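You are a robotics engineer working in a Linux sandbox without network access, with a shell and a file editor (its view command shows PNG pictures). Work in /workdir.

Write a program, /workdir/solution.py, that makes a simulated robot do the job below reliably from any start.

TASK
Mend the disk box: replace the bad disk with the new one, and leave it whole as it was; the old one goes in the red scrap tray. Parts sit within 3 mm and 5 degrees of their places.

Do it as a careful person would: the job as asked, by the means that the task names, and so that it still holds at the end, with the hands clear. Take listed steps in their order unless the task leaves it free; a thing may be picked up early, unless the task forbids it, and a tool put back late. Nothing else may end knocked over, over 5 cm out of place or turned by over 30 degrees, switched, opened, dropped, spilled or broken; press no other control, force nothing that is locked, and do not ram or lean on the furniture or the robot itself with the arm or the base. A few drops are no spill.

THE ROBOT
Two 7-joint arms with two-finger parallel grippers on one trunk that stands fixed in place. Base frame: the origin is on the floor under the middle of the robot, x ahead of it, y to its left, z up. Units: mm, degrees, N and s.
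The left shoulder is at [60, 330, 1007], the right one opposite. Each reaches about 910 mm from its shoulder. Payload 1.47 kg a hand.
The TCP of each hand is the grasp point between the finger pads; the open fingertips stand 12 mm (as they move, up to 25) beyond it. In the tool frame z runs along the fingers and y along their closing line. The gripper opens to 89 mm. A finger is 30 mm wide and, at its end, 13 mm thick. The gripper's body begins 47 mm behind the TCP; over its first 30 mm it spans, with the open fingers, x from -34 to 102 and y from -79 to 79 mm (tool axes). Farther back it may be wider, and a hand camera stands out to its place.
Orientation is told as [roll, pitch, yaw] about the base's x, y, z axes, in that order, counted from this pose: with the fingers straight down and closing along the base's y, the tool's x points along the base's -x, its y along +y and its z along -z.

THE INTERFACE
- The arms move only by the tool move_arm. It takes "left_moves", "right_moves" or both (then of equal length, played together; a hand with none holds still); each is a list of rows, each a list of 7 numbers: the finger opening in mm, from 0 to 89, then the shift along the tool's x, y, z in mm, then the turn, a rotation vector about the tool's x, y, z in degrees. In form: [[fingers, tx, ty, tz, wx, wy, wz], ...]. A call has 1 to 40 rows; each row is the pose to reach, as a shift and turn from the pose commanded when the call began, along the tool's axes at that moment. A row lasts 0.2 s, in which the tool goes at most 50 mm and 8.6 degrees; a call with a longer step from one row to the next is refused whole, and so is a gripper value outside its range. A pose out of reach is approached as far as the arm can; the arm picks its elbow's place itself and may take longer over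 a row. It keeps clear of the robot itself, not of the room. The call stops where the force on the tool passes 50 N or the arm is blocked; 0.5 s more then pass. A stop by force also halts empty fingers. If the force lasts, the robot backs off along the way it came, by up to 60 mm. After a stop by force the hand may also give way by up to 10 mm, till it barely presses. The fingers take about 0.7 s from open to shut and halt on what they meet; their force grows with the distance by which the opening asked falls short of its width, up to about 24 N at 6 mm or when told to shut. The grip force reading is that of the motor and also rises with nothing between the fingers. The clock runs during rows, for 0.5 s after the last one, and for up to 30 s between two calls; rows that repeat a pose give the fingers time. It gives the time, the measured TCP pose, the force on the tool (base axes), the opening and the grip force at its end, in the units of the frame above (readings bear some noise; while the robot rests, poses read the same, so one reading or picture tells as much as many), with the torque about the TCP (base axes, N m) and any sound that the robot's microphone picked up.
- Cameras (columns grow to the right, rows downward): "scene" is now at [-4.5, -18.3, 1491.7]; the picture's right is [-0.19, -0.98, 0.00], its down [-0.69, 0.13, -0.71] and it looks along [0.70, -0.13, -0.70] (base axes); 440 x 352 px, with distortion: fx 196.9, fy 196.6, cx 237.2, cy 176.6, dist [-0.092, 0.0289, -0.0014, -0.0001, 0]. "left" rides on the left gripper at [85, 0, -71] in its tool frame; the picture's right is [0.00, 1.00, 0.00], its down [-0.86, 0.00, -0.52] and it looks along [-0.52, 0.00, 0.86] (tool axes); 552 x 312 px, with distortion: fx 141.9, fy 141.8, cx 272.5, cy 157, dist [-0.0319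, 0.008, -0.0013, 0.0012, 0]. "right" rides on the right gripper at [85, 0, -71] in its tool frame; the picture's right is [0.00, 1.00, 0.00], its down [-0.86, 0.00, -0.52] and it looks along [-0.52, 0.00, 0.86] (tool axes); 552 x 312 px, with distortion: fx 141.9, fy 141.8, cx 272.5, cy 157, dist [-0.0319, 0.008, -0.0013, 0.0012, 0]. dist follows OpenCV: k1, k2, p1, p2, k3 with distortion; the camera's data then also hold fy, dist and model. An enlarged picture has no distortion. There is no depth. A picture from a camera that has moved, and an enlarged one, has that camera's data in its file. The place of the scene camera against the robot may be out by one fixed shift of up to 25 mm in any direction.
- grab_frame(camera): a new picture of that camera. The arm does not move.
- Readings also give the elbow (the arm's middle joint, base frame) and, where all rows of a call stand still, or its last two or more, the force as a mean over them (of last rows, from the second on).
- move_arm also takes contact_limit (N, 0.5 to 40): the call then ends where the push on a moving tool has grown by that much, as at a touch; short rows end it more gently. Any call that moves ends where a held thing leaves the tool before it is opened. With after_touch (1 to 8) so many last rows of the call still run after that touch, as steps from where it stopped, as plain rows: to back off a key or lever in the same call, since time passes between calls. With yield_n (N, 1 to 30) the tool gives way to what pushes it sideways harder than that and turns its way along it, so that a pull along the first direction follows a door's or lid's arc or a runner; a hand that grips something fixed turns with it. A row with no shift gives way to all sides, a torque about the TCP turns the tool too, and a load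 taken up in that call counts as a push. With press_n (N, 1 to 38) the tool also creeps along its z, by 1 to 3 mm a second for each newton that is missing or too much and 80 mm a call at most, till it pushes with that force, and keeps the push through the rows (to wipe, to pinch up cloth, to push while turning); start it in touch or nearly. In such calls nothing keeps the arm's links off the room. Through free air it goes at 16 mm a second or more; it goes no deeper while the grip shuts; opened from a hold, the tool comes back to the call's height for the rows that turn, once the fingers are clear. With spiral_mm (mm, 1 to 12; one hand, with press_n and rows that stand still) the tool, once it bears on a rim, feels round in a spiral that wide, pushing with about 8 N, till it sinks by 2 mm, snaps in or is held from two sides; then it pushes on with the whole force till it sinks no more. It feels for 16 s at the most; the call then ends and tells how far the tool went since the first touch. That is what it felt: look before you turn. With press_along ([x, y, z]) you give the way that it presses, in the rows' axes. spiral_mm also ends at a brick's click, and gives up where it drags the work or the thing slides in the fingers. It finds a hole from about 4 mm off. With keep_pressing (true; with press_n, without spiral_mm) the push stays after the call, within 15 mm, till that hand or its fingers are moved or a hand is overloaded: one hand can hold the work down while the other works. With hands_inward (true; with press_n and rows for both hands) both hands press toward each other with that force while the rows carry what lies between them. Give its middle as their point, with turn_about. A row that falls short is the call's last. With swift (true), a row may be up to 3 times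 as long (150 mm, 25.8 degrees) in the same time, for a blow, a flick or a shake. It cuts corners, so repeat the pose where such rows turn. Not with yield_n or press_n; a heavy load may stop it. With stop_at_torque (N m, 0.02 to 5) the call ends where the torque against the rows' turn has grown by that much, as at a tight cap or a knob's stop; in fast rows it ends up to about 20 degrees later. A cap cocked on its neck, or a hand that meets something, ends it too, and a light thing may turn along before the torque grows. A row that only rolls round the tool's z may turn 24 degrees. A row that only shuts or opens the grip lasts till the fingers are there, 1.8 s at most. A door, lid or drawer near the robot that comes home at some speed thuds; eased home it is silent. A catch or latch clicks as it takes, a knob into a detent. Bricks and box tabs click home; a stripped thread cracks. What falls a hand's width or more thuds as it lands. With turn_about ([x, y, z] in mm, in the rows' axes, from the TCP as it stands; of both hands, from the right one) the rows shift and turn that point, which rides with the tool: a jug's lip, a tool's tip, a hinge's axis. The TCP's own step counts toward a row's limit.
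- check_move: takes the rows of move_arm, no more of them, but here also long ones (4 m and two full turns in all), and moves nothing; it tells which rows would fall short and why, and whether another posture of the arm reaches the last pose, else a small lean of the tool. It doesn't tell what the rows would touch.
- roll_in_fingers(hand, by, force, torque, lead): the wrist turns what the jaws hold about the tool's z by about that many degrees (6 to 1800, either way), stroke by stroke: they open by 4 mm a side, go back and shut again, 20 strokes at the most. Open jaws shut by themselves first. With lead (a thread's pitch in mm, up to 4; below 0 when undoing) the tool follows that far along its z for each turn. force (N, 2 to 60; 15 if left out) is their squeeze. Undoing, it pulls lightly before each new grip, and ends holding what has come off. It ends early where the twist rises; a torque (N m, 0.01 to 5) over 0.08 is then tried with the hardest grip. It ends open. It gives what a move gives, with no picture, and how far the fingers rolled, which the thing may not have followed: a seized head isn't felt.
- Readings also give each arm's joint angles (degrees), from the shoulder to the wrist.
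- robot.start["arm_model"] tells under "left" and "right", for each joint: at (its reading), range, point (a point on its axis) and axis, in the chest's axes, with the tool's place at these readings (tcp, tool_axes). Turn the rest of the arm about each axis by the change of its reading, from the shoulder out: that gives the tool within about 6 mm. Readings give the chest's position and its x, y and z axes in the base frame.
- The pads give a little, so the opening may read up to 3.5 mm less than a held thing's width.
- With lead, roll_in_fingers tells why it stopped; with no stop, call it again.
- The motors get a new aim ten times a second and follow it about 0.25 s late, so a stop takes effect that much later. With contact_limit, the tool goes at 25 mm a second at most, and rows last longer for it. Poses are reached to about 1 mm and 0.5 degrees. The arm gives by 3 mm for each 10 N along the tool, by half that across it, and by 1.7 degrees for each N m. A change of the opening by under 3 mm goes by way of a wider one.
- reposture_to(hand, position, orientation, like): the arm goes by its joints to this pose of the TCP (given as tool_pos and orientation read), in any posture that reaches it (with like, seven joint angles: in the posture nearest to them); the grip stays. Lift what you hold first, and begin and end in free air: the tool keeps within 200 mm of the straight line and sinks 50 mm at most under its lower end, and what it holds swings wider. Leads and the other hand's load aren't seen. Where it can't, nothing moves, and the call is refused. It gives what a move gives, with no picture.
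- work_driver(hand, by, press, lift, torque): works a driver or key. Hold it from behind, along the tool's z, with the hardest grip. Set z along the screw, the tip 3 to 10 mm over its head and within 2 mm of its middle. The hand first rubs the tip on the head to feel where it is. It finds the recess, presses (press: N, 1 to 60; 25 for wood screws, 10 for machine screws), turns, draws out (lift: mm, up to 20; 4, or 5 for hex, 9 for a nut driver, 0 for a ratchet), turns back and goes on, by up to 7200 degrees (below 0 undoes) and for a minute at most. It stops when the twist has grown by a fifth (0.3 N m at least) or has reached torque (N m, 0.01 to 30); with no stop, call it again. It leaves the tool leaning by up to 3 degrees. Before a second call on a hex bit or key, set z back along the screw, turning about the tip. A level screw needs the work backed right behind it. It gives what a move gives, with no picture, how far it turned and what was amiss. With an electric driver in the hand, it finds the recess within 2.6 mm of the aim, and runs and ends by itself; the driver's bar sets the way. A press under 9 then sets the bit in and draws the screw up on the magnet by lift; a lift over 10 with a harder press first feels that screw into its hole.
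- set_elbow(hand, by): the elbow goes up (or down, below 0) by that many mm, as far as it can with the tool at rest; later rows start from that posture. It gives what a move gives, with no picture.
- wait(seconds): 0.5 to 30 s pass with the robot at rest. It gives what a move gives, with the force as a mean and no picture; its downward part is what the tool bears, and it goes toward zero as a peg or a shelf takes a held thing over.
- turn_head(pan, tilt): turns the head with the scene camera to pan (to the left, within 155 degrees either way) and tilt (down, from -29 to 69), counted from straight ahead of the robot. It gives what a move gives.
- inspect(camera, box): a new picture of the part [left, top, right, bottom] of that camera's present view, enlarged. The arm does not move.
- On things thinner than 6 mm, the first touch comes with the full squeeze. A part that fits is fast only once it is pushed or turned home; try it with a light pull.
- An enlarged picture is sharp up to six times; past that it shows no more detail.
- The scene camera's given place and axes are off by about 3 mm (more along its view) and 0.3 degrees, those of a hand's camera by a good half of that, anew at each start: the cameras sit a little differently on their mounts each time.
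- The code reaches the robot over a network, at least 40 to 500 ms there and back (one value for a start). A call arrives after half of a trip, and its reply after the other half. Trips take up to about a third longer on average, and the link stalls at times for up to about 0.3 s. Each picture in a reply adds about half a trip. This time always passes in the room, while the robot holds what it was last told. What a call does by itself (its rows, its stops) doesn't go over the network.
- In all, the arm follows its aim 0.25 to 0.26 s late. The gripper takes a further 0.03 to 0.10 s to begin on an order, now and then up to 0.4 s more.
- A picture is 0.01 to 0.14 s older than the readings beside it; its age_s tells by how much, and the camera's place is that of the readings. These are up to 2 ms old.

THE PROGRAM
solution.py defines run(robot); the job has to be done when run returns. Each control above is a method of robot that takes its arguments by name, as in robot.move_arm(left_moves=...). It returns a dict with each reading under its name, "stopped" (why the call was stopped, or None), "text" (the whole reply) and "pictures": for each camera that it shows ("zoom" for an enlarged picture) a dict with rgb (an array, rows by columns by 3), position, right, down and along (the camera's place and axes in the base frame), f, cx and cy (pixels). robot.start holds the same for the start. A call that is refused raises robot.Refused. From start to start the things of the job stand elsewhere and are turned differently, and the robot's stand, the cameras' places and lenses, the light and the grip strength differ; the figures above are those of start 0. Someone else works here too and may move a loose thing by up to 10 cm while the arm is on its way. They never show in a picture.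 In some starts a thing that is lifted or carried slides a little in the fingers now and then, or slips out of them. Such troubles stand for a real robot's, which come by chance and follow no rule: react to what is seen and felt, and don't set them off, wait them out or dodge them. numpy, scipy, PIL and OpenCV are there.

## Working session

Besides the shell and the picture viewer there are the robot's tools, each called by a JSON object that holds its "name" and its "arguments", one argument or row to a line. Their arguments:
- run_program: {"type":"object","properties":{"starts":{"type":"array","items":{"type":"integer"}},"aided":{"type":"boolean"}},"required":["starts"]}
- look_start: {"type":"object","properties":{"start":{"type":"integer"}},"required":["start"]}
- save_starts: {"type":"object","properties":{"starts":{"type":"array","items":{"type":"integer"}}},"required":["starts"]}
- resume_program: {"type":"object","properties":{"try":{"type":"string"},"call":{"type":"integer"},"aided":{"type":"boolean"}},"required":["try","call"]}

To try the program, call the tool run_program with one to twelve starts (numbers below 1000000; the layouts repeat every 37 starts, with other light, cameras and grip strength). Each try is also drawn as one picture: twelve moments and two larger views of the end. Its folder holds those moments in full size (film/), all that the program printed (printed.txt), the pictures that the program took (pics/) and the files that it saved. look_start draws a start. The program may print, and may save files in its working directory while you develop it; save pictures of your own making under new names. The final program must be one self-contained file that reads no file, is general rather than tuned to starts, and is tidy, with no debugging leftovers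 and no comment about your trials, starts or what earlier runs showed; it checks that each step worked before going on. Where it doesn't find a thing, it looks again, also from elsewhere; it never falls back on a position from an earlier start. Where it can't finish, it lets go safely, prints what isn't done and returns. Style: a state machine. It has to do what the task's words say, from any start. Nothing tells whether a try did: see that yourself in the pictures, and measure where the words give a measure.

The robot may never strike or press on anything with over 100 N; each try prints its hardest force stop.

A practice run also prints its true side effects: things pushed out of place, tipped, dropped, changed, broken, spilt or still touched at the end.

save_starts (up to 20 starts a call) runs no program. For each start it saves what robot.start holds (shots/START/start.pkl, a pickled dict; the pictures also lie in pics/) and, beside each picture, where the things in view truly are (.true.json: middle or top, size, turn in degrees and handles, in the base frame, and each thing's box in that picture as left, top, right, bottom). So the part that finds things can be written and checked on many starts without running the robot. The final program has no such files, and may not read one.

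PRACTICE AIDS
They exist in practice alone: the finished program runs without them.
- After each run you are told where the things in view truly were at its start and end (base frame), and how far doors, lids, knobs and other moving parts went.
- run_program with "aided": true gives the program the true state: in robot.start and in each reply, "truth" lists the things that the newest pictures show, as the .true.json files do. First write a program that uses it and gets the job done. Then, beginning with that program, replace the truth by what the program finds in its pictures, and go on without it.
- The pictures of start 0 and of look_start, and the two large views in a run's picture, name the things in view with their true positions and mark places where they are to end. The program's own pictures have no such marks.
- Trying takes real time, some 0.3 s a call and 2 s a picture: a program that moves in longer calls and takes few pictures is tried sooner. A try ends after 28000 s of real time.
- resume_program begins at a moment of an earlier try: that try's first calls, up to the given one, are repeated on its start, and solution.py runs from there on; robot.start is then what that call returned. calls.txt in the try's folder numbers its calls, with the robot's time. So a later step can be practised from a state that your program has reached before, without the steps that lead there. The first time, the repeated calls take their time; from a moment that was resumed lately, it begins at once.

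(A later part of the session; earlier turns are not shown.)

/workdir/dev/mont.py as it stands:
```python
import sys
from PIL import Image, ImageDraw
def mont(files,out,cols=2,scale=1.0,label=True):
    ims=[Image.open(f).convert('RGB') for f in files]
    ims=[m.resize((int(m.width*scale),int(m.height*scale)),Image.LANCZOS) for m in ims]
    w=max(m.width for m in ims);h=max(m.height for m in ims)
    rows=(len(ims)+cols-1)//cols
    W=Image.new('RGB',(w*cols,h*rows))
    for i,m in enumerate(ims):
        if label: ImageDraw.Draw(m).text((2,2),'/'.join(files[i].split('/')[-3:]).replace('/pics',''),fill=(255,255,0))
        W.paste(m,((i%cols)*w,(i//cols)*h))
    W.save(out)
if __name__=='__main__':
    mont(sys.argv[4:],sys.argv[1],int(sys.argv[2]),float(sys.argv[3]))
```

{"name": "run_program", "arguments": {
  "starts": [0,1,2,3,4,5,6,7,8,9,10,11],
  "aided": true
}}

```text
start 0: the program ran to its end; ended at 17 s after 17 calls; force stops 0; side effects: none; picture: runs/009_start0/film.png
truly, at the start (base frame, mm): new disk middle [725.0, -315.0, 818.0], turned -90.0 degrees; disk box lid middle [675.0, -180.0, 897.0], turned -90.0 degrees; scrap tray top [665.0, -22.0, 744.0], turned -90.0 degrees; green lead middle [625.0, 108.0, 743.0]; red scrap tray middle [665.0, -22.0, 760.0], turned -90.0 degrees; yellow lead middle [625.0, 200.0, 743.0]; green plug middle [748.0, 88.0, 747.0], turned -90.0 degrees; green plug middle [748.0, 128.0, 747.0], turned -90.0 degrees; disk box middle [675.0, -180.0, 806.0], turned -90.0 degrees; yellow plug middle [748.0, 178.0, 747.0], turned -90.0 degrees; purple lead middle [625.0, 294.0, 743.0]; yellow plug middle [748.0, 222.0, 747.0], turned -90.0 degrees
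truly, at the end (base frame, mm): new disk middle [725.0, -315.0, 818.0], turned -90.0 degrees; disk box lid middle [675.0, -180.0, 897.0], turned -90.0 degrees; scrap tray top [665.0, -22.0, 744.0], turned -90.0 degrees; disk box middle [675.0, -180.0, 806.0], turned -90.0 degrees; leaflet middle [889.0, -220.0, 873.0], turned -90.0 degrees; red scrap tray middle [665.0, -22.0, 760.0], turned -90.0 degrees
go [ 380.  380. 1130.] -> [380.8, 380.3, 1130.1] [-0.3, -0.1, -20.1] F [0.4, -0.5, 0.0] T [0.06, 0.01, 0.0] w 88.8 0.0 j [62, -46, -41, 114, -29, 102, -175] None t 2.6 []
repost -> [539.9, -239.5, 1149.9] [-0.2, -14.7, 0.2] F [0.8, 0.1, 0.5] T [0.02, 0.02, 0.04] w 88.9 0.0 j [12, -8, 0, 100, -3, 73, -167] None t 4.7 []
go [ 565. -180. 1030.] -> [565.7, -179.2, 1029.8] [0.0, -25.3, -0.2] F [0.0, 0.6, -0.1] T [0.03, 0.01, -0.02] w 88.9 0.0 j [14, -7, 4, 123, -11, 40, -153] None t 6.9 []
go [ 655. -180. 1020.] -> [654.8, -181.3, 1019.8] [0.0, 0.2, -10.1] F [0.4, -0.3, 0.5] T [0.01, -0.02, -0.03] w 88.9 0.1 j [12, 28, 2, 69, -1, 82, -155] None t 9.0 []
go [ 665. -180.  990.] -> [665.7, -179.6, 990.7] [0.0, 0.0, -89.9] F [-0.2, 0.7, -0.1] T [-0.03, 0.01, -0.03] w 88.9 0.1 j [19, 31, -8, 70, 4, 78, -78] None t 12.6 []
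go [ 705. -315.  955.] -> [705.7, -314.9, 954.8] [0.3, -20.5, -0.2] F [0.4, 0.5, -0.2] T [-0.01, 0.01, -0.03] w 88.9 0.0 j [-5, 20, 7, 99, -4, 39, -175] None t 16.6 []

start 1: the program ran to its end; ended at 26 s after 17 calls; force stops 0; side effects: none; picture: runs/009_start1/film.png
truly, at the start (base frame, mm): new disk middle [775.0, -365.0, 818.0], turned -90.0 degrees; disk box lid middle [725.0, -230.0, 897.0], turned -90.0 degrees; scrap tray top [715.0, -72.0, 744.0], turned -90.0 degrees; green lead middle [675.0, 58.0, 743.0]
truly, at the end (base frame, mm): new disk middle [775.0, -365.0, 818.0], turned -90.0 degrees; disk box lid middle [725.0, -230.0, 897.0], turned -90.0 degrees; scrap tray top [715.0, -72.0, 744.0], turned -90.0 degrees; disk box middle [725.0, -230.0, 806.0], turned -90.0 degrees; leaflet middle [946.0, -270.0, 873.0], turned -90.0 degrees; red scrap tray middle [715.0, -72.0, 760.0], turned -90.0 degrees
go [ 380.  380. 1130.] -> [379.1, 380.9, 1127.3] [-0.2, -0.1, -20.2] F [0.7, -0.9, 0.5] T [0.04, -0.03, 0.03] w 88.7 0.0 j [62, -47, -41, 115, -29, 102, -175] None t 2.9 []
repost -> [540.0, -239.8, 1150.1] [-0.1, -14.9, 0.0] F [0.8, 1.0, -0.1] T [-0.01, 0.0, -0.02] w 88.9 0.0 j [5, -8, 5, 100, -2, 73, -168] None t 10.1 []
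go [ 615. -230. 1030.] -> [614.3, -229.2, 1029.1] [0.2, -25.1, -0.3] F [0.2, 0.5, 0.4] T [0.0, -0.01, 0.01] w 88.9 0.0 j [5, 0, 5, 116, -7, 39, -163] None t 13.4 []
go [ 705. -230. 1020.] -> [705.0, -231.1, 1021.2] [-0.1, 0.1, -10.0] F [-0.5, 0.2, 0.2] T [0.01, 0.02, 0.0] w 88.9 0.2 j [8, 41, 0, 48, 0, 90, -161] None t 16.1 []
go [ 715. -230.  990.] -> [716.3, -228.9, 989.7] [0.0, -0.1, -89.9] F [-0.1, -0.4, -0.9] T [0.01, -0.02, 0.0] w 88.9 0.1 j [13, 44, -10, 49, 6, 86, -84] None t 20.4 []
go [ 755. -365.  955.] -> [755.1, -365.7, 955.0] [0.3, -20.1, 0.1] F [0.5, 0.3, 0.3] T [0.0, 0.03, 0.03] w 88.9 0.1 j [-18, 32, 20, 83, -12, 46, -176] None t 25.1 []

start 2: the program ran to its end; ended at 18 s after 17 calls; force stops 0; side effects: none; picture: runs/009_start2/film.png
truly, at the start (base frame, mm): new disk middle [725.0, -365.0, 818.0], turned -90.0 degrees; disk box lid middle [675.0, -230.0, 897.0], turned -90.0 degrees; scrap tray top [665.0, -72.0, 744.0], turned -90.0 degrees
truly, at the end (base frame, mm): new disk middle [725.0, -365.0, 818.0], turned -90.0 degrees; disk box lid middle [675.0, -230.0, 897.0], turned -90.0 degrees; scrap tray top [665.0, -72.0, 744.0], turned -90.0 degrees; disk box middle [675.0, -230.0, 806.0], turned -90.0 degrees; leaflet middle [892.0, -262.0, 873.0], turned -89.0 degrees; red scrap tray middle [665.0, -72.0, 760.0], turned -90.0 degrees
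go [ 380.  380. 1130.] -> [379.8, 378.0, 1128.2] [-0.3, -0.2, -20.2] F [1.3, 0.1, -0.5] T [0.04, 0.04, 0.01] w 88.7 0.0 j [61, -46, -40, 115, -28, 101, -175] None t 2.9 []
repost -> [540.7, -239.9, 1150.2] [-0.1, -15.0, 0.2] F [0.5, 0.1, -0.1] T [0.0, -0.03, 0.03] w 88.9 0.1 j [10, -8, 1, 100, -3, 73, -167] None t 4.9 []
go [ 565. -230. 1030.] -> [564.6, -228.8, 1029.9] [0.1, -24.8, -0.1] F [-0.1, 0.0, -0.2] T [0.02, -0.05, -0.03] w 88.9 0.0 j [10, -9, 2, 125, -7, 39, -162] None t 7.2 []
go [ 655. -230. 1020.] -> [654.1, -229.7, 1019.1] [-0.2, -0.1, -10.2] F [-0.6, 0.1, 0.2] T [-0.03, 0.0, 0.03] w 88.9 0.1 j [8, 26, 1, 73, 0, 80, -159] None t 9.3 []
go [ 665. -230.  990.] -> [665.6, -232.1, 991.1] [0.1, 0.3, -90.0] F [-0.5, 0.0, 0.3] T [0.02, -0.03, 0.01] w 88.9 0.1 j [15, 28, -8, 74, 4, 76, -83] None t 13.0 []
go [ 705. -365.  955.] -> [704.8, -364.5, 955.3] [0.0, -20.0, 0.0] F [-0.3, -0.4, -0.5] T [0.0, 0.02, -0.03] w 88.9 0.1 j [-25, 22, 25, 98, -12, 41, -175] None t 17.3 []

start 3: the program ran to its end; ended at 23 s after 17 calls; force stops 0; side effects: none; picture: runs/009_start3/film.png
truly, at the start (base frame, mm): new disk middle [725.0, -315.0, 818.0], turned -90.0 degrees; disk box lid middle [675.0, -180.0, 897.0], turned -90.0 degrees; scrap tray top [665.0, -22.0, 744.0], turned -90.0 degrees; green lead middle [625.0, 108.0, 743.0]; red scrap tray middle [665.0, -22.0, 760.0], turned -90.0 degrees; yellow lead middle [625.0, 200.0, 743.0]; disk box middle [675.0, -180.0, 806.0], turned -90.0 degrees
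truly, at the end (base frame, mm): new disk middle [725.0, -315.0, 818.0], turned -90.0 degrees; disk box lid middle [675.0, -180.0, 897.0], turned -90.0 degrees; scrap tray top [665.0, -22.0, 744.0], turned -90.0 degrees; disk box middle [675.0, -180.0, 806.0], turned -90.0 degrees; leaflet middle [889.0, -209.0, 873.0], turned -90.0 degrees; red scrap tray middle [665.0, -22.0, 760.0], turned -90.0 degrees
go [ 380.  380. 1130.] -> [379.2, 379.9, 1128.9] [-0.2, -0.2, -19.9] F [-0.5, 0.2, -0.2] T [0.04, 0.01, -0.01] w 89.0 0.0 j [61, -46, -40, 114, -29, 102, -175] None t 2.8 []
repost -> [540.7, -239.4, 1149.6] [0.0, -14.9, 0.0] F [1.4, -0.5, 0.2] T [-0.03, 0.01, 0.01] w 88.8 0.1 j [10, -8, 1, 100, -2, 73, -167] None t 5.0 []
go [ 565. -180. 1030.] -> [564.1, -181.0, 1030.2] [-0.1, -24.8, 0.0] F [0.3, 0.2, -0.3] T [0.02, -0.02, 0.01] w 88.8 0.1 j [12, -7, 6, 122, -10, 41, -154] None t 8.7 []
go [ 655. -180. 1020.] -> [656.6, -179.4, 1019.7] [0.2, -0.1, -10.0] F [-0.6, 0.2, 0.0] T [0.04, -0.01, -0.02] w 88.8 0.1 j [10, 29, 4, 68, -2, 81, -154] None t 11.8 []
go [ 665. -180.  990.] -> [663.8, -179.9, 990.7] [0.0, -0.1, -89.9] F [0.4, -0.3, -0.6] T [0.01, -0.03, 0.0] w 88.8 0.1 j [18, 30, -6, 71, 3, 78, -77] None t 16.4 []
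go [ 705. -315.  955.] -> [705.4, -315.3, 955.2] [0.2, -20.0, -0.2] F [1.0, -0.6, 0.5] T [0.02, 0.0, -0.01] w 88.8 0.1 j [-3, 20, 5, 98, -3, 40, -176] None t 21.4 []

start 4: the program ran to its end; ended at 21 s after 17 calls; force stops 0; side effects: none; picture: runs/009_start4/film.png
truly, at the start (base frame, mm): new disk middle [725.0, -315.0, 818.0], turned -90.0 degrees; disk box lid middle [675.0, -180.0, 897.0], turned -90.0 degrees; scrap tray top [665.0, -22.0, 744.0], turned -90.0 degrees; green lead middle [625.0, 108.0, 743.0]; yellow lead middle [625.0, 200.0, 743.0]; red scrap tray middle [665.0, -22.0, 760.0], turned -90.0 degrees; disk box middle [675.0, -180.0, 806.0], turned -90.0 degrees; green plug middle [748.0, 88.0, 747.0], turned -90.0 degrees
truly, at the end (base frame, mm): new disk middle [725.0, -315.0, 818.0], turned -90.0 degrees; disk box lid middle [675.0, -180.0, 897.0], turned -90.0 degrees; scrap tray top [665.0, -22.0, 744.0], turned -90.0 degrees; disk box middle [675.0, -180.0, 806.0], turned -90.0 degrees; leaflet middle [891.0, -218.0, 873.0], turned -90.0 degrees; red scrap tray middle [665.0, -22.0, 760.0], turned -90.0 degrees
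go [ 380.  380. 1130.] -> [381.4, 380.6, 1129.2] [-0.3, 0.1, -20.1] F [-0.3, -2.0, 0.2] T [0.05, -0.04, 0.01] w 89.0 0.0 j [62, -46, -41, 114, -29, 102, -175] None t 2.7 []
repost -> [540.7, -239.7, 1149.6] [0.0, -14.7, 0.0] F [0.1, 1.5, -0.2] T [-0.02, 0.02, 0.0] w 88.8 0.2 j [11, -8, 0, 100, -3, 73, -167] None t 5.0 []
go [ 565. -180. 1030.] -> [563.7, -181.3, 1030.2] [0.1, -25.2, -0.2] F [-0.4, -1.0, -0.2] T [-0.01, 0.02, 0.02] w 88.8 0.1 j [13, -7, 5, 123, -11, 40, -154] None t 8.2 []
go [ 655. -180. 1020.] -> [655.9, -178.3, 1020.9] [0.0, -0.2, -9.9] F [0.2, -0.5, -0.3] T [0.0, 0.01, -0.01] w 88.8 0.1 j [11, 29, 3, 68, -1, 81, -154] None t 11.1 []
go [ 665. -180.  990.] -> [665.9, -179.1, 989.9] [-0.2, -0.1, -89.9] F [-0.4, 0.3, 0.6] T [-0.02, 0.0, 0.0] w 88.8 0.1 j [18, 31, -7, 69, 3, 78, -78] None t 15.5 []
go [ 705. -315.  955.] -> [705.1, -317.1, 954.4] [-0.1, -20.1, -0.2] F [-0.6, 0.0, -0.2] T [0.01, 0.02, -0.03] w 88.8 0.1 j [-5, 21, 8, 98, -5, 40, -175] None t 20.3 []

start 5: the program ran to its end; ended at 19 s after 17 calls; force stops 0; side effects: none; picture: runs/009_start5/film.png
truly, at the start (base frame, mm): new disk middle [725.0, -365.0, 818.0], turned -90.0 degrees; disk box lid middle [675.0, -230.0, 897.0], turned -90.0 degrees; scrap tray top [665.0, -72.0, 744.0], turned -90.0 degrees; disk box middle [675.0, -230.0, 806.0], turned -90.0 degrees; green lead middle [625.0, 58.0, 743.0]; yellow lead middle [625.0, 150.0, 743.0]
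truly, at the end (base frame, mm): new disk middle [725.0, -365.0, 818.0], turned -90.0 degrees; disk box lid middle [675.0, -230.0, 897.0], turned -90.0 degrees; scrap tray top [665.0, -72.0, 744.0], turned -90.0 degrees; disk box middle [675.0, -230.0, 806.0], turned -90.0 degrees; leaflet middle [893.0, -242.0, 873.0], turned -90.0 degrees; red scrap tray middle [665.0, -72.0, 760.0], turned -90.0 degrees
go [ 380.  380. 1130.] -> [382.3, 378.3, 1129.3] [0.0, -0.1, -19.9] F [-0.3, -0.8, 0.3] T [0.08, -0.02, -0.01] w 88.9 0.1 j [62, -46, -41, 114, -29, 101, -175] None t 2.8 []
repost -> [539.8, -239.9, 1150.2] [0.0, -14.9, 0.2] F [-0.9, -0.2, 0.5] T [0.01, 0.02, -0.01] w 88.8 0.0 j [16, -8, -3, 100, -3, 73, -167] None t 5.3 []
go [ 565. -230. 1030.] -> [566.3, -229.9, 1028.7] [-0.2, -24.8, 0.0] F [-0.7, 0.7, -0.8] T [-0.02, -0.02, -0.02] w 88.8 0.1 j [10, -9, 2, 125, -8, 39, -162] None t 8.3 []
go [ 655. -230. 1020.] -> [654.5, -231.5, 1021.5] [0.1, -0.4, -10.2] F [0.1, 0.0, -1.0] T [0.0, -0.03, -0.06] w 88.8 0.0 j [8, 25, 1, 73, 0, 80, -160] None t 10.6 []
go [ 665. -230.  990.] -> [664.9, -229.1, 989.7] [0.0, -0.1, -89.8] F [0.1, 0.9, 0.4] T [0.01, -0.01, -0.01] w 88.8 0.1 j [15, 28, -8, 74, 4, 76, -83] None t 14.2 []
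go [ 705. -365.  955.] -> [704.8, -364.7, 955.0] [0.4, -20.2, -0.2] F [0.3, -0.5, -0.4] T [0.01, 0.01, -0.02] w 88.8 0.1 j [-25, 22, 25, 98, -12, 41, -175] None t 18.3 []

start 6: the program ran to its end; ended at 27 s after 17 calls; force stops 0; side effects: none; picture: runs/009_start6/film.png
truly, at the start (base frame, mm): new disk middle [725.0, -315.0, 818.0], turned -90.0 degrees; disk box lid middle [675.0, -180.0, 897.0], turned -90.0 degrees; scrap tray top [665.0, -22.0, 744.0], turned -90.0 degrees; disk box middle [675.0, -180.0, 806.0], turned -90.0 degrees; green lead middle [625.0, 108.0, 743.0]; red scrap tray middle [665.0, -22.0, 760.0], turned -90.0 degrees
truly, at the end (base frame, mm): new disk middle [725.0, -315.0, 818.0], turned -90.0 degrees; disk box lid middle [675.0, -180.0, 897.0], turned -90.0 degrees; scrap tray top [665.0, -22.0, 744.0], turned -90.0 degrees; disk box middle [675.0, -180.0, 806.0], turned -90.0 degrees; leaflet middle [899.0, -180.0, 873.0], turned -91.0 degrees; red scrap tray middle [665.0, -22.0, 760.0], turned -90.0 degrees
go [ 380.  380. 1130.] -> [378.9, 379.9, 1127.6] [-0.2, -0.2, -20.1] F [0.3, -0.1, 0.9] T [0.04, 0.0, 0.02] w 88.8 0.0 j [61, -47, -40, 115, -29, 101, -175] None t 2.9 []
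repost -> [540.1, -240.0, 1150.0] [0.0, -15.2, 0.0] F [0.8, -0.4, 0.1] T [0.0, -0.05, 0.03] w 89.0 0.1 j [5, -9, 5, 101, -2, 72, -168] None t 10.2 []
go [ 565. -180. 1030.] -> [562.0, -178.4, 1028.0] [0.2, -24.6, -0.3] F [-0.3, -0.1, -0.1] T [-0.04, 0.02, -0.01] w 89.0 0.1 j [7, -7, 10, 123, -9, 41, -154] None t 13.6 []
go [ 655. -180. 1020.] -> [656.5, -182.4, 1020.7] [-0.1, -0.2, -9.8] F [-0.5, 0.1, 0.0] T [0.01, -0.01, 0.01] w 89.0 0.2 j [11, 29, 4, 69, -2, 81, -155] None t 16.5 []
go [ 665. -180.  990.] -> [665.6, -179.7, 991.8] [0.0, 0.1, -90.0] F [0.4, 0.0, 0.2] T [-0.01, -0.03, -0.02] w 89.0 0.0 j [18, 31, -6, 70, 3, 78, -77] None t 21.1 []
go [ 705. -315.  955.] -> [705.2, -314.6, 956.2] [-0.1, -20.2, 0.0] F [1.2, 0.5, 0.5] T [-0.02, 0.0, -0.03] w 89.0 0.1 j [-3, 20, 5, 98, -4, 40, -175] None t 26.1 []

start 7: the program ran to its end; ended at 21 s after 17 calls; force stops 0; side effects: none; picture: runs/009_start7/film.png
truly, at the start (base frame, mm): new disk middle [725.0, -315.0, 818.0], turned -90.0 degrees; disk box lid middle [675.0, -180.0, 897.0], turned -90.0 degrees; scrap tray top [665.0, -22.0, 744.0], turned -90.0 degrees
truly, at the end (base frame, mm): new disk middle [725.0, -315.0, 818.0], turned -90.0 degrees; disk box lid middle [675.0, -180.0, 897.0], turned -90.0 degrees; scrap tray top [665.0, -22.0, 744.0], turned -90.0 degrees; disk box middle [675.0, -180.0, 806.0], turned -90.0 degrees; leaflet middle [891.0, -211.0, 873.0], turned -89.0 degrees; red scrap tray middle [665.0, -22.0, 760.0], turned -90.0 degrees
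go [ 380.  380. 1130.] -> [380.3, 382.2, 1131.1] [0.0, 0.0, -20.2] F [-0.5, 0.0, 0.6] T [0.06, -0.06, -0.03] w 89.0 0.0 j [62, -46, -41, 114, -29, 102, -175] None t 2.9 []
repost -> [540.4, -240.5, 1149.7] [-0.2, -14.8, -0.1] F [0.3, -0.3, -0.8] T [-0.03, 0.01, 0.01] w 88.7 0.0 j [12, -8, 0, 100, -3, 73, -167] None t 5.2 []
go [ 565. -180. 1030.] -> [563.9, -178.9, 1032.1] [0.3, -24.9, -0.1] F [0.2, -0.2, 1.2] T [0.02, -0.04, 0.02] w 88.7 0.0 j [14, -7, 4, 122, -10, 41, -154] None t 8.3 []
go [ 655. -180. 1020.] -> [658.1, -179.5, 1018.0] [0.0, -0.3, -9.6] F [0.0, 0.2, 0.4] T [-0.02, 0.03, 0.0] w 88.7 0.1 j [12, 29, 2, 68, -1, 81, -155] None t 11.1 []
go [ 665. -180.  990.] -> [662.2, -179.7, 990.6] [-0.2, -0.2, -90.2] F [0.0, -0.1, 1.0] T [0.01, -0.03, 0.01] w 88.7 0.0 j [19, 30, -8, 71, 4, 78, -78] None t 15.3 []
go [ 705. -315.  955.] -> [704.6, -316.1, 956.0] [0.0, -20.4, 0.1] F [0.5, -0.1, 0.4] T [0.0, -0.02, 0.0] w 88.7 0.1 j [-5, 20, 7, 99, -4, 40, -175] None t 19.8 []

start 8: the program ran to its end; ended at 23 s after 17 calls; force stops 0; side effects: none; picture: runs/009_start8/film.png
truly, at the start (base frame, mm): new disk middle [725.0, -315.0, 818.0], turned -90.0 degrees; disk box lid middle [675.0, -180.0, 897.0], turned -90.0 degrees; scrap tray top [665.0, -22.0, 744.0], turned -90.0 degrees; green lead middle [625.0, 108.0, 743.0]; red scrap tray middle [665.0, -22.0, 760.0], turned -90.0 degrees; yellow lead middle [625.0, 200.0, 743.0]; disk box middle [675.0, -180.0, 806.0], turned -90.0 degrees
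truly, at the end (base frame, mm): new disk middle [725.0, -315.0, 818.0], turned -90.0 degrees; disk box lid middle [675.0, -180.0, 897.0], turned -90.0 degrees; scrap tray top [665.0, -22.0, 744.0], turned -90.0 degrees; disk box middle [675.0, -180.0, 806.0], turned -90.0 degrees; leaflet middle [891.0, -209.0, 873.0], turned -91.0 degrees; red scrap tray middle [665.0, -22.0, 760.0], turned -90.0 degrees
go [ 380.  380. 1130.] -> [381.9, 379.0, 1129.5] [0.0, 0.1, -19.9] F [-0.1, -0.6, -0.5] T [0.09, -0.01, -0.01] w 88.8 0.2 j [62, -46, -41, 114, -29, 102, -175] None t 2.6 []
repost -> [540.3, -240.0, 1150.3] [-0.2, -14.9, 0.1] F [-0.1, 0.4, 0.7] T [-0.01, 0.01, 0.01] w 88.8 0.0 j [9, -8, 2, 100, -3, 73, -167] None t 9.9 []
go [ 565. -180. 1030.] -> [565.0, -179.7, 1031.8] [0.1, -25.1, 0.1] F [0.7, 0.6, -0.3] T [-0.02, -0.02, -0.03] w 88.8 0.0 j [11, -7, 6, 122, -10, 40, -154] None t 12.5 []
go [ 655. -180. 1020.] -> [654.3, -179.6, 1018.7] [0.2, 0.2, -10.2] F [-0.3, -1.0, 0.1] T [-0.02, 0.01, -0.02] w 88.8 0.0 j [10, 28, 5, 69, -2, 81, -154] None t 14.8 []
go [ 665. -180.  990.] -> [665.2, -180.5, 989.7] [0.0, 0.2, -90.0] F [-0.1, 1.3, -0.5] T [-0.01, 0.0, -0.02] w 88.8 0.0 j [17, 31, -5, 70, 3, 78, -77] None t 18.6 []
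go [ 705. -315.  955.] -> [706.6, -315.2, 955.6] [-0.3, -20.0, 0.4] F [-0.8, -0.9, -0.6] T [0.01, -0.01, 0.02] w 88.8 0.1 j [-4, 21, 6, 98, -4, 40, -175] None t 22.8 []

start 9: the program ran to its end; ended at 29 s after 17 calls; force stops 0; side effects: none; picture: runs/009_start9/film.png
truly, at the start (base frame, mm): new disk middle [725.0, -365.0, 818.0], turned -90.0 degrees; disk box lid middle [675.0, -230.0, 897.0], turned -90.0 degrees; scrap tray top [665.0, -72.0, 744.0], turned -90.0 degrees; green lead middle [625.0, 58.0, 743.0]; disk box middle [675.0, -230.0, 806.0], turned -90.0 degrees; red scrap tray middle [665.0, -72.0, 760.0], turned -90.0 degrees; yellow lead middle [625.0, 150.0, 743.0]; green plug middle [747.0, 38.0, 747.0], turned -90.0 degrees; purple lead middle [624.0, 244.0, 743.0]
truly, at the end (base frame, mm): new disk middle [725.0, -365.0, 818.0], turned -90.0 degrees; disk box lid middle [675.0, -230.0, 897.0], turned -90.0 degrees; scrap tray top [665.0, -72.0, 744.0], turned -90.0 degrees; disk box middle [675.0, -230.0, 806.0], turned -90.0 degrees; leaflet middle [900.0, -265.0, 873.0], turned -90.0 degrees; red scrap tray middle [665.0, -72.0, 760.0], turned -90.0 degrees
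go [ 380.  380. 1130.] -> [379.2, 378.8, 1130.5] [0.0, 0.1, -20.0] F [-0.6, 0.1, -0.4] T [-0.01, -0.04, 0.04] w 88.6 0.0 j [61, -46, -40, 114, -28, 102, -175] None t 3.7 []
repost -> [539.5, -240.0, 1150.2] [0.1, -15.0, 0.0] F [0.1, 0.1, -1.0] T [0.0, 0.01, 0.0] w 88.7 0.0 j [7, -8, 4, 101, -2, 73, -168] None t 11.1 []
go [ 565. -230. 1030.] -> [564.1, -230.3, 1030.2] [-0.2, -25.1, 0.2] F [0.7, 0.7, 0.8] T [-0.01, 0.0, 0.0] w 88.7 0.0 j [7, -10, 5, 126, -7, 39, -162] None t 14.6 []
go [ 655. -230. 1020.] -> [656.4, -230.2, 1019.8] [0.1, 0.1, -10.2] F [0.0, -0.9, 0.4] T [-0.01, 0.01, 0.03] w 88.7 0.0 j [6, 26, 3, 72, -1, 80, -159] None t 17.7 []
go [ 665. -230.  990.] -> [665.5, -229.8, 990.6] [0.0, -0.1, -89.9] F [0.3, -0.2, -0.4] T [0.0, 0.0, -0.02] w 88.7 0.0 j [16, 29, -9, 74, 4, 77, -83] None t 22.3 []
go [ 705. -365.  955.] -> [704.3, -366.4, 954.2] [0.0, -20.2, 0.0] F [-0.6, 0.5, -0.4] T [0.01, 0.01, 0.01] w 88.7 0.1 j [-24, 22, 24, 98, -12, 40, -175] None t 28.1 []

start 10: the program ran to its end; ended at 17 s after 17 calls; force stops 0; side effects: none; picture: runs/009_start10/film.png
truly, at the start (base frame, mm): new disk middle [725.0, -415.0, 818.0], turned -90.0 degrees; disk box lid middle [675.0, -280.0, 897.0], turned -90.0 degrees; scrap tray top [665.0, -122.0, 744.0], turned -90.0 degrees; green lead middle [625.0, 8.0, 743.0]; yellow lead middle [625.0, 100.0, 743.0]; red scrap tray middle [665.0, -122.0, 760.0], turned -90.0 degrees; purple lead middle [625.0, 194.0, 743.0]; green plug middle [747.0, -12.0, 747.0], turned -90.0 degrees; green plug middle [747.0, 28.0, 747.0], turned -90.0 degrees; yellow plug middle [748.0, 78.0, 747.0], turned -90.0 degrees; disk box middle [675.0, -280.0, 806.0], turned -90.0 degrees
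truly, at the end (base frame, mm): new disk middle [725.0, -415.0, 818.0], turned -90.0 degrees; disk box lid middle [675.0, -280.0, 897.0], turned -90.0 degrees; scrap tray top [665.0, -122.0, 744.0], turned -90.0 degrees; disk box middle [675.0, -280.0, 806.0], turned -90.0 degrees; leaflet middle [896.0, -320.0, 873.0], turned -90.0 degrees; red scrap tray middle [665.0, -122.0, 760.0], turned -90.0 degrees
go [ 380.  380. 1130.] -> [380.3, 380.8, 1130.0] [-0.3, -0.2, -20.1] F [-0.8, -1.2, 1.3] T [0.03, -0.01, -0.01] w 88.9 0.0 j [62, -46, -41, 114, -29, 102, -175] None t 3.0 []
repost -> [539.9, -241.1, 1149.7] [-0.1, -15.1, 0.1] F [-0.9, -0.5, -0.1] T [0.01, 0.01, -0.02] w 88.9 0.1 j [16, -9, -3, 101, -4, 73, -167] None t 5.6 []
go [ 565. -280. 1030.] -> [565.9, -277.7, 1030.7] [0.2, -24.7, 0.1] F [0.3, -0.3, 0.6] T [0.01, -0.01, -0.02] w 88.9 0.1 j [9, -11, -2, 127, -4, 39, -170] None t 8.2 []
go [ 655. -280. 1020.] -> [654.7, -280.8, 1020.8] [-0.1, -0.2, -10.2] F [0.2, -0.2, 0.0] T [0.01, 0.03, 0.0] w 88.9 0.1 j [7, 24, -3, 75, 1, 79, -165] None t 10.0 []
go [ 665. -280.  990.] -> [664.9, -280.5, 989.2] [-0.2, 0.0, -89.9] F [-0.2, -0.1, -0.9] T [-0.03, -0.01, 0.02] w 88.9 0.1 j [13, 27, -12, 76, 6, 76, -88] None t 13.4 []
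go [ 705. -415.  955.] -> [704.6, -415.9, 954.1] [-0.2, -20.3, -0.3] F [0.7, -0.7, 0.3] T [0.02, 0.02, 0.0] w 88.9 0.1 j [-41, 26, 38, 96, -20, 42, -175] None t 17.1 []

start 11: the program ran to its end; ended at 21 s after 17 calls; force stops 0; side effects: none; picture: runs/009_start11/film.png
truly, at the start (base frame, mm): new disk middle [725.0, -365.0, 818.0], turned -90.0 degrees; disk box lid middle [675.0, -230.0, 897.0], turned -90.0 degrees; scrap tray top [665.0, -72.0, 744.0], turned -90.0 degrees
truly, at the end (base frame, mm): new disk middle [725.0, -365.0, 818.0], turned -90.0 degrees; disk box lid middle [675.0, -230.0, 897.0], turned -90.0 degrees; scrap tray top [665.0, -72.0, 744.0], turned -90.0 degrees; disk box middle [675.0, -230.0, 806.0], turned -90.0 degrees; leaflet middle [896.0, -258.0, 873.0], turned -92.0 degrees; red scrap tray middle [665.0, -72.0, 760.0], turned -90.0 degrees
go [ 380.  380. 1130.] -> [378.7, 379.0, 1129.8] [-0.1, -0.2, -20.0] F [-0.6, -0.9, 0.2] T [0.01, -0.01, 0.0] w 88.8 0.1 j [61, -46, -40, 114, -28, 101, -175] None t 3.6 []
repost -> [540.7, -239.8, 1150.0] [0.0, -15.1, -0.2] F [-0.7, 0.1, 0.4] T [0.01, 0.04, -0.02] w 88.7 0.0 j [15, -8, -3, 100, -4, 73, -166] None t 5.8 []
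go [ 565. -230. 1030.] -> [565.2, -229.0, 1031.1] [0.0, -25.0, 0.1] F [-0.6, -0.6, -0.5] T [-0.03, 0.0, -0.03] w 88.7 0.0 j [10, -9, 2, 125, -7, 39, -162] None t 8.6 []
go [ 655. -230. 1020.] -> [655.3, -230.2, 1018.6] [-0.1, 0.2, -9.9] F [-0.3, -0.5, -0.6] T [-0.01, 0.0, -0.03] w 88.7 0.0 j [8, 26, 1, 72, 0, 80, -160] None t 11.2 []
go [ 665. -230.  990.] -> [663.4, -230.7, 989.8] [-0.1, 0.0, -90.0] F [-0.4, -0.3, 0.3] T [0.02, 0.03, 0.04] w 88.7 0.1 j [15, 28, -9, 75, 4, 76, -83] None t 15.3 []
go [ 705. -365.  955.] -> [705.3, -365.7, 954.6] [-0.1, -20.3, 0.3] F [0.2, 0.7, 0.5] T [0.0, 0.02, -0.01] w 88.7 0.1 j [-25, 22, 25, 98, -12, 40, -175] None t 19.9 []
```

```bash
cd /workdir; ls runs/009_start1/pics/*.png | xargs -n1 basename | tr '\n' ' '; F=""; for s in 1 6 7 11; do F="$F $(ls runs/009_start$s/pics/*right.png | sed -n 2p) $(ls runs/009_start$s/pics/*zoom.png | sed -n '2p;4p;5p')"; done; python3 dev/mont.py pics/m.png 4 0.85 $F
```

```text
000_left.png 000_right.png 000_scene.png 004_right.png 005_scene.png 006_zoom.png 008_right.png 009_zoom.png 012_right.png 013_zoom.png 015_right.png 016_zoom.png 019_right.png 020_zoom.png 
```

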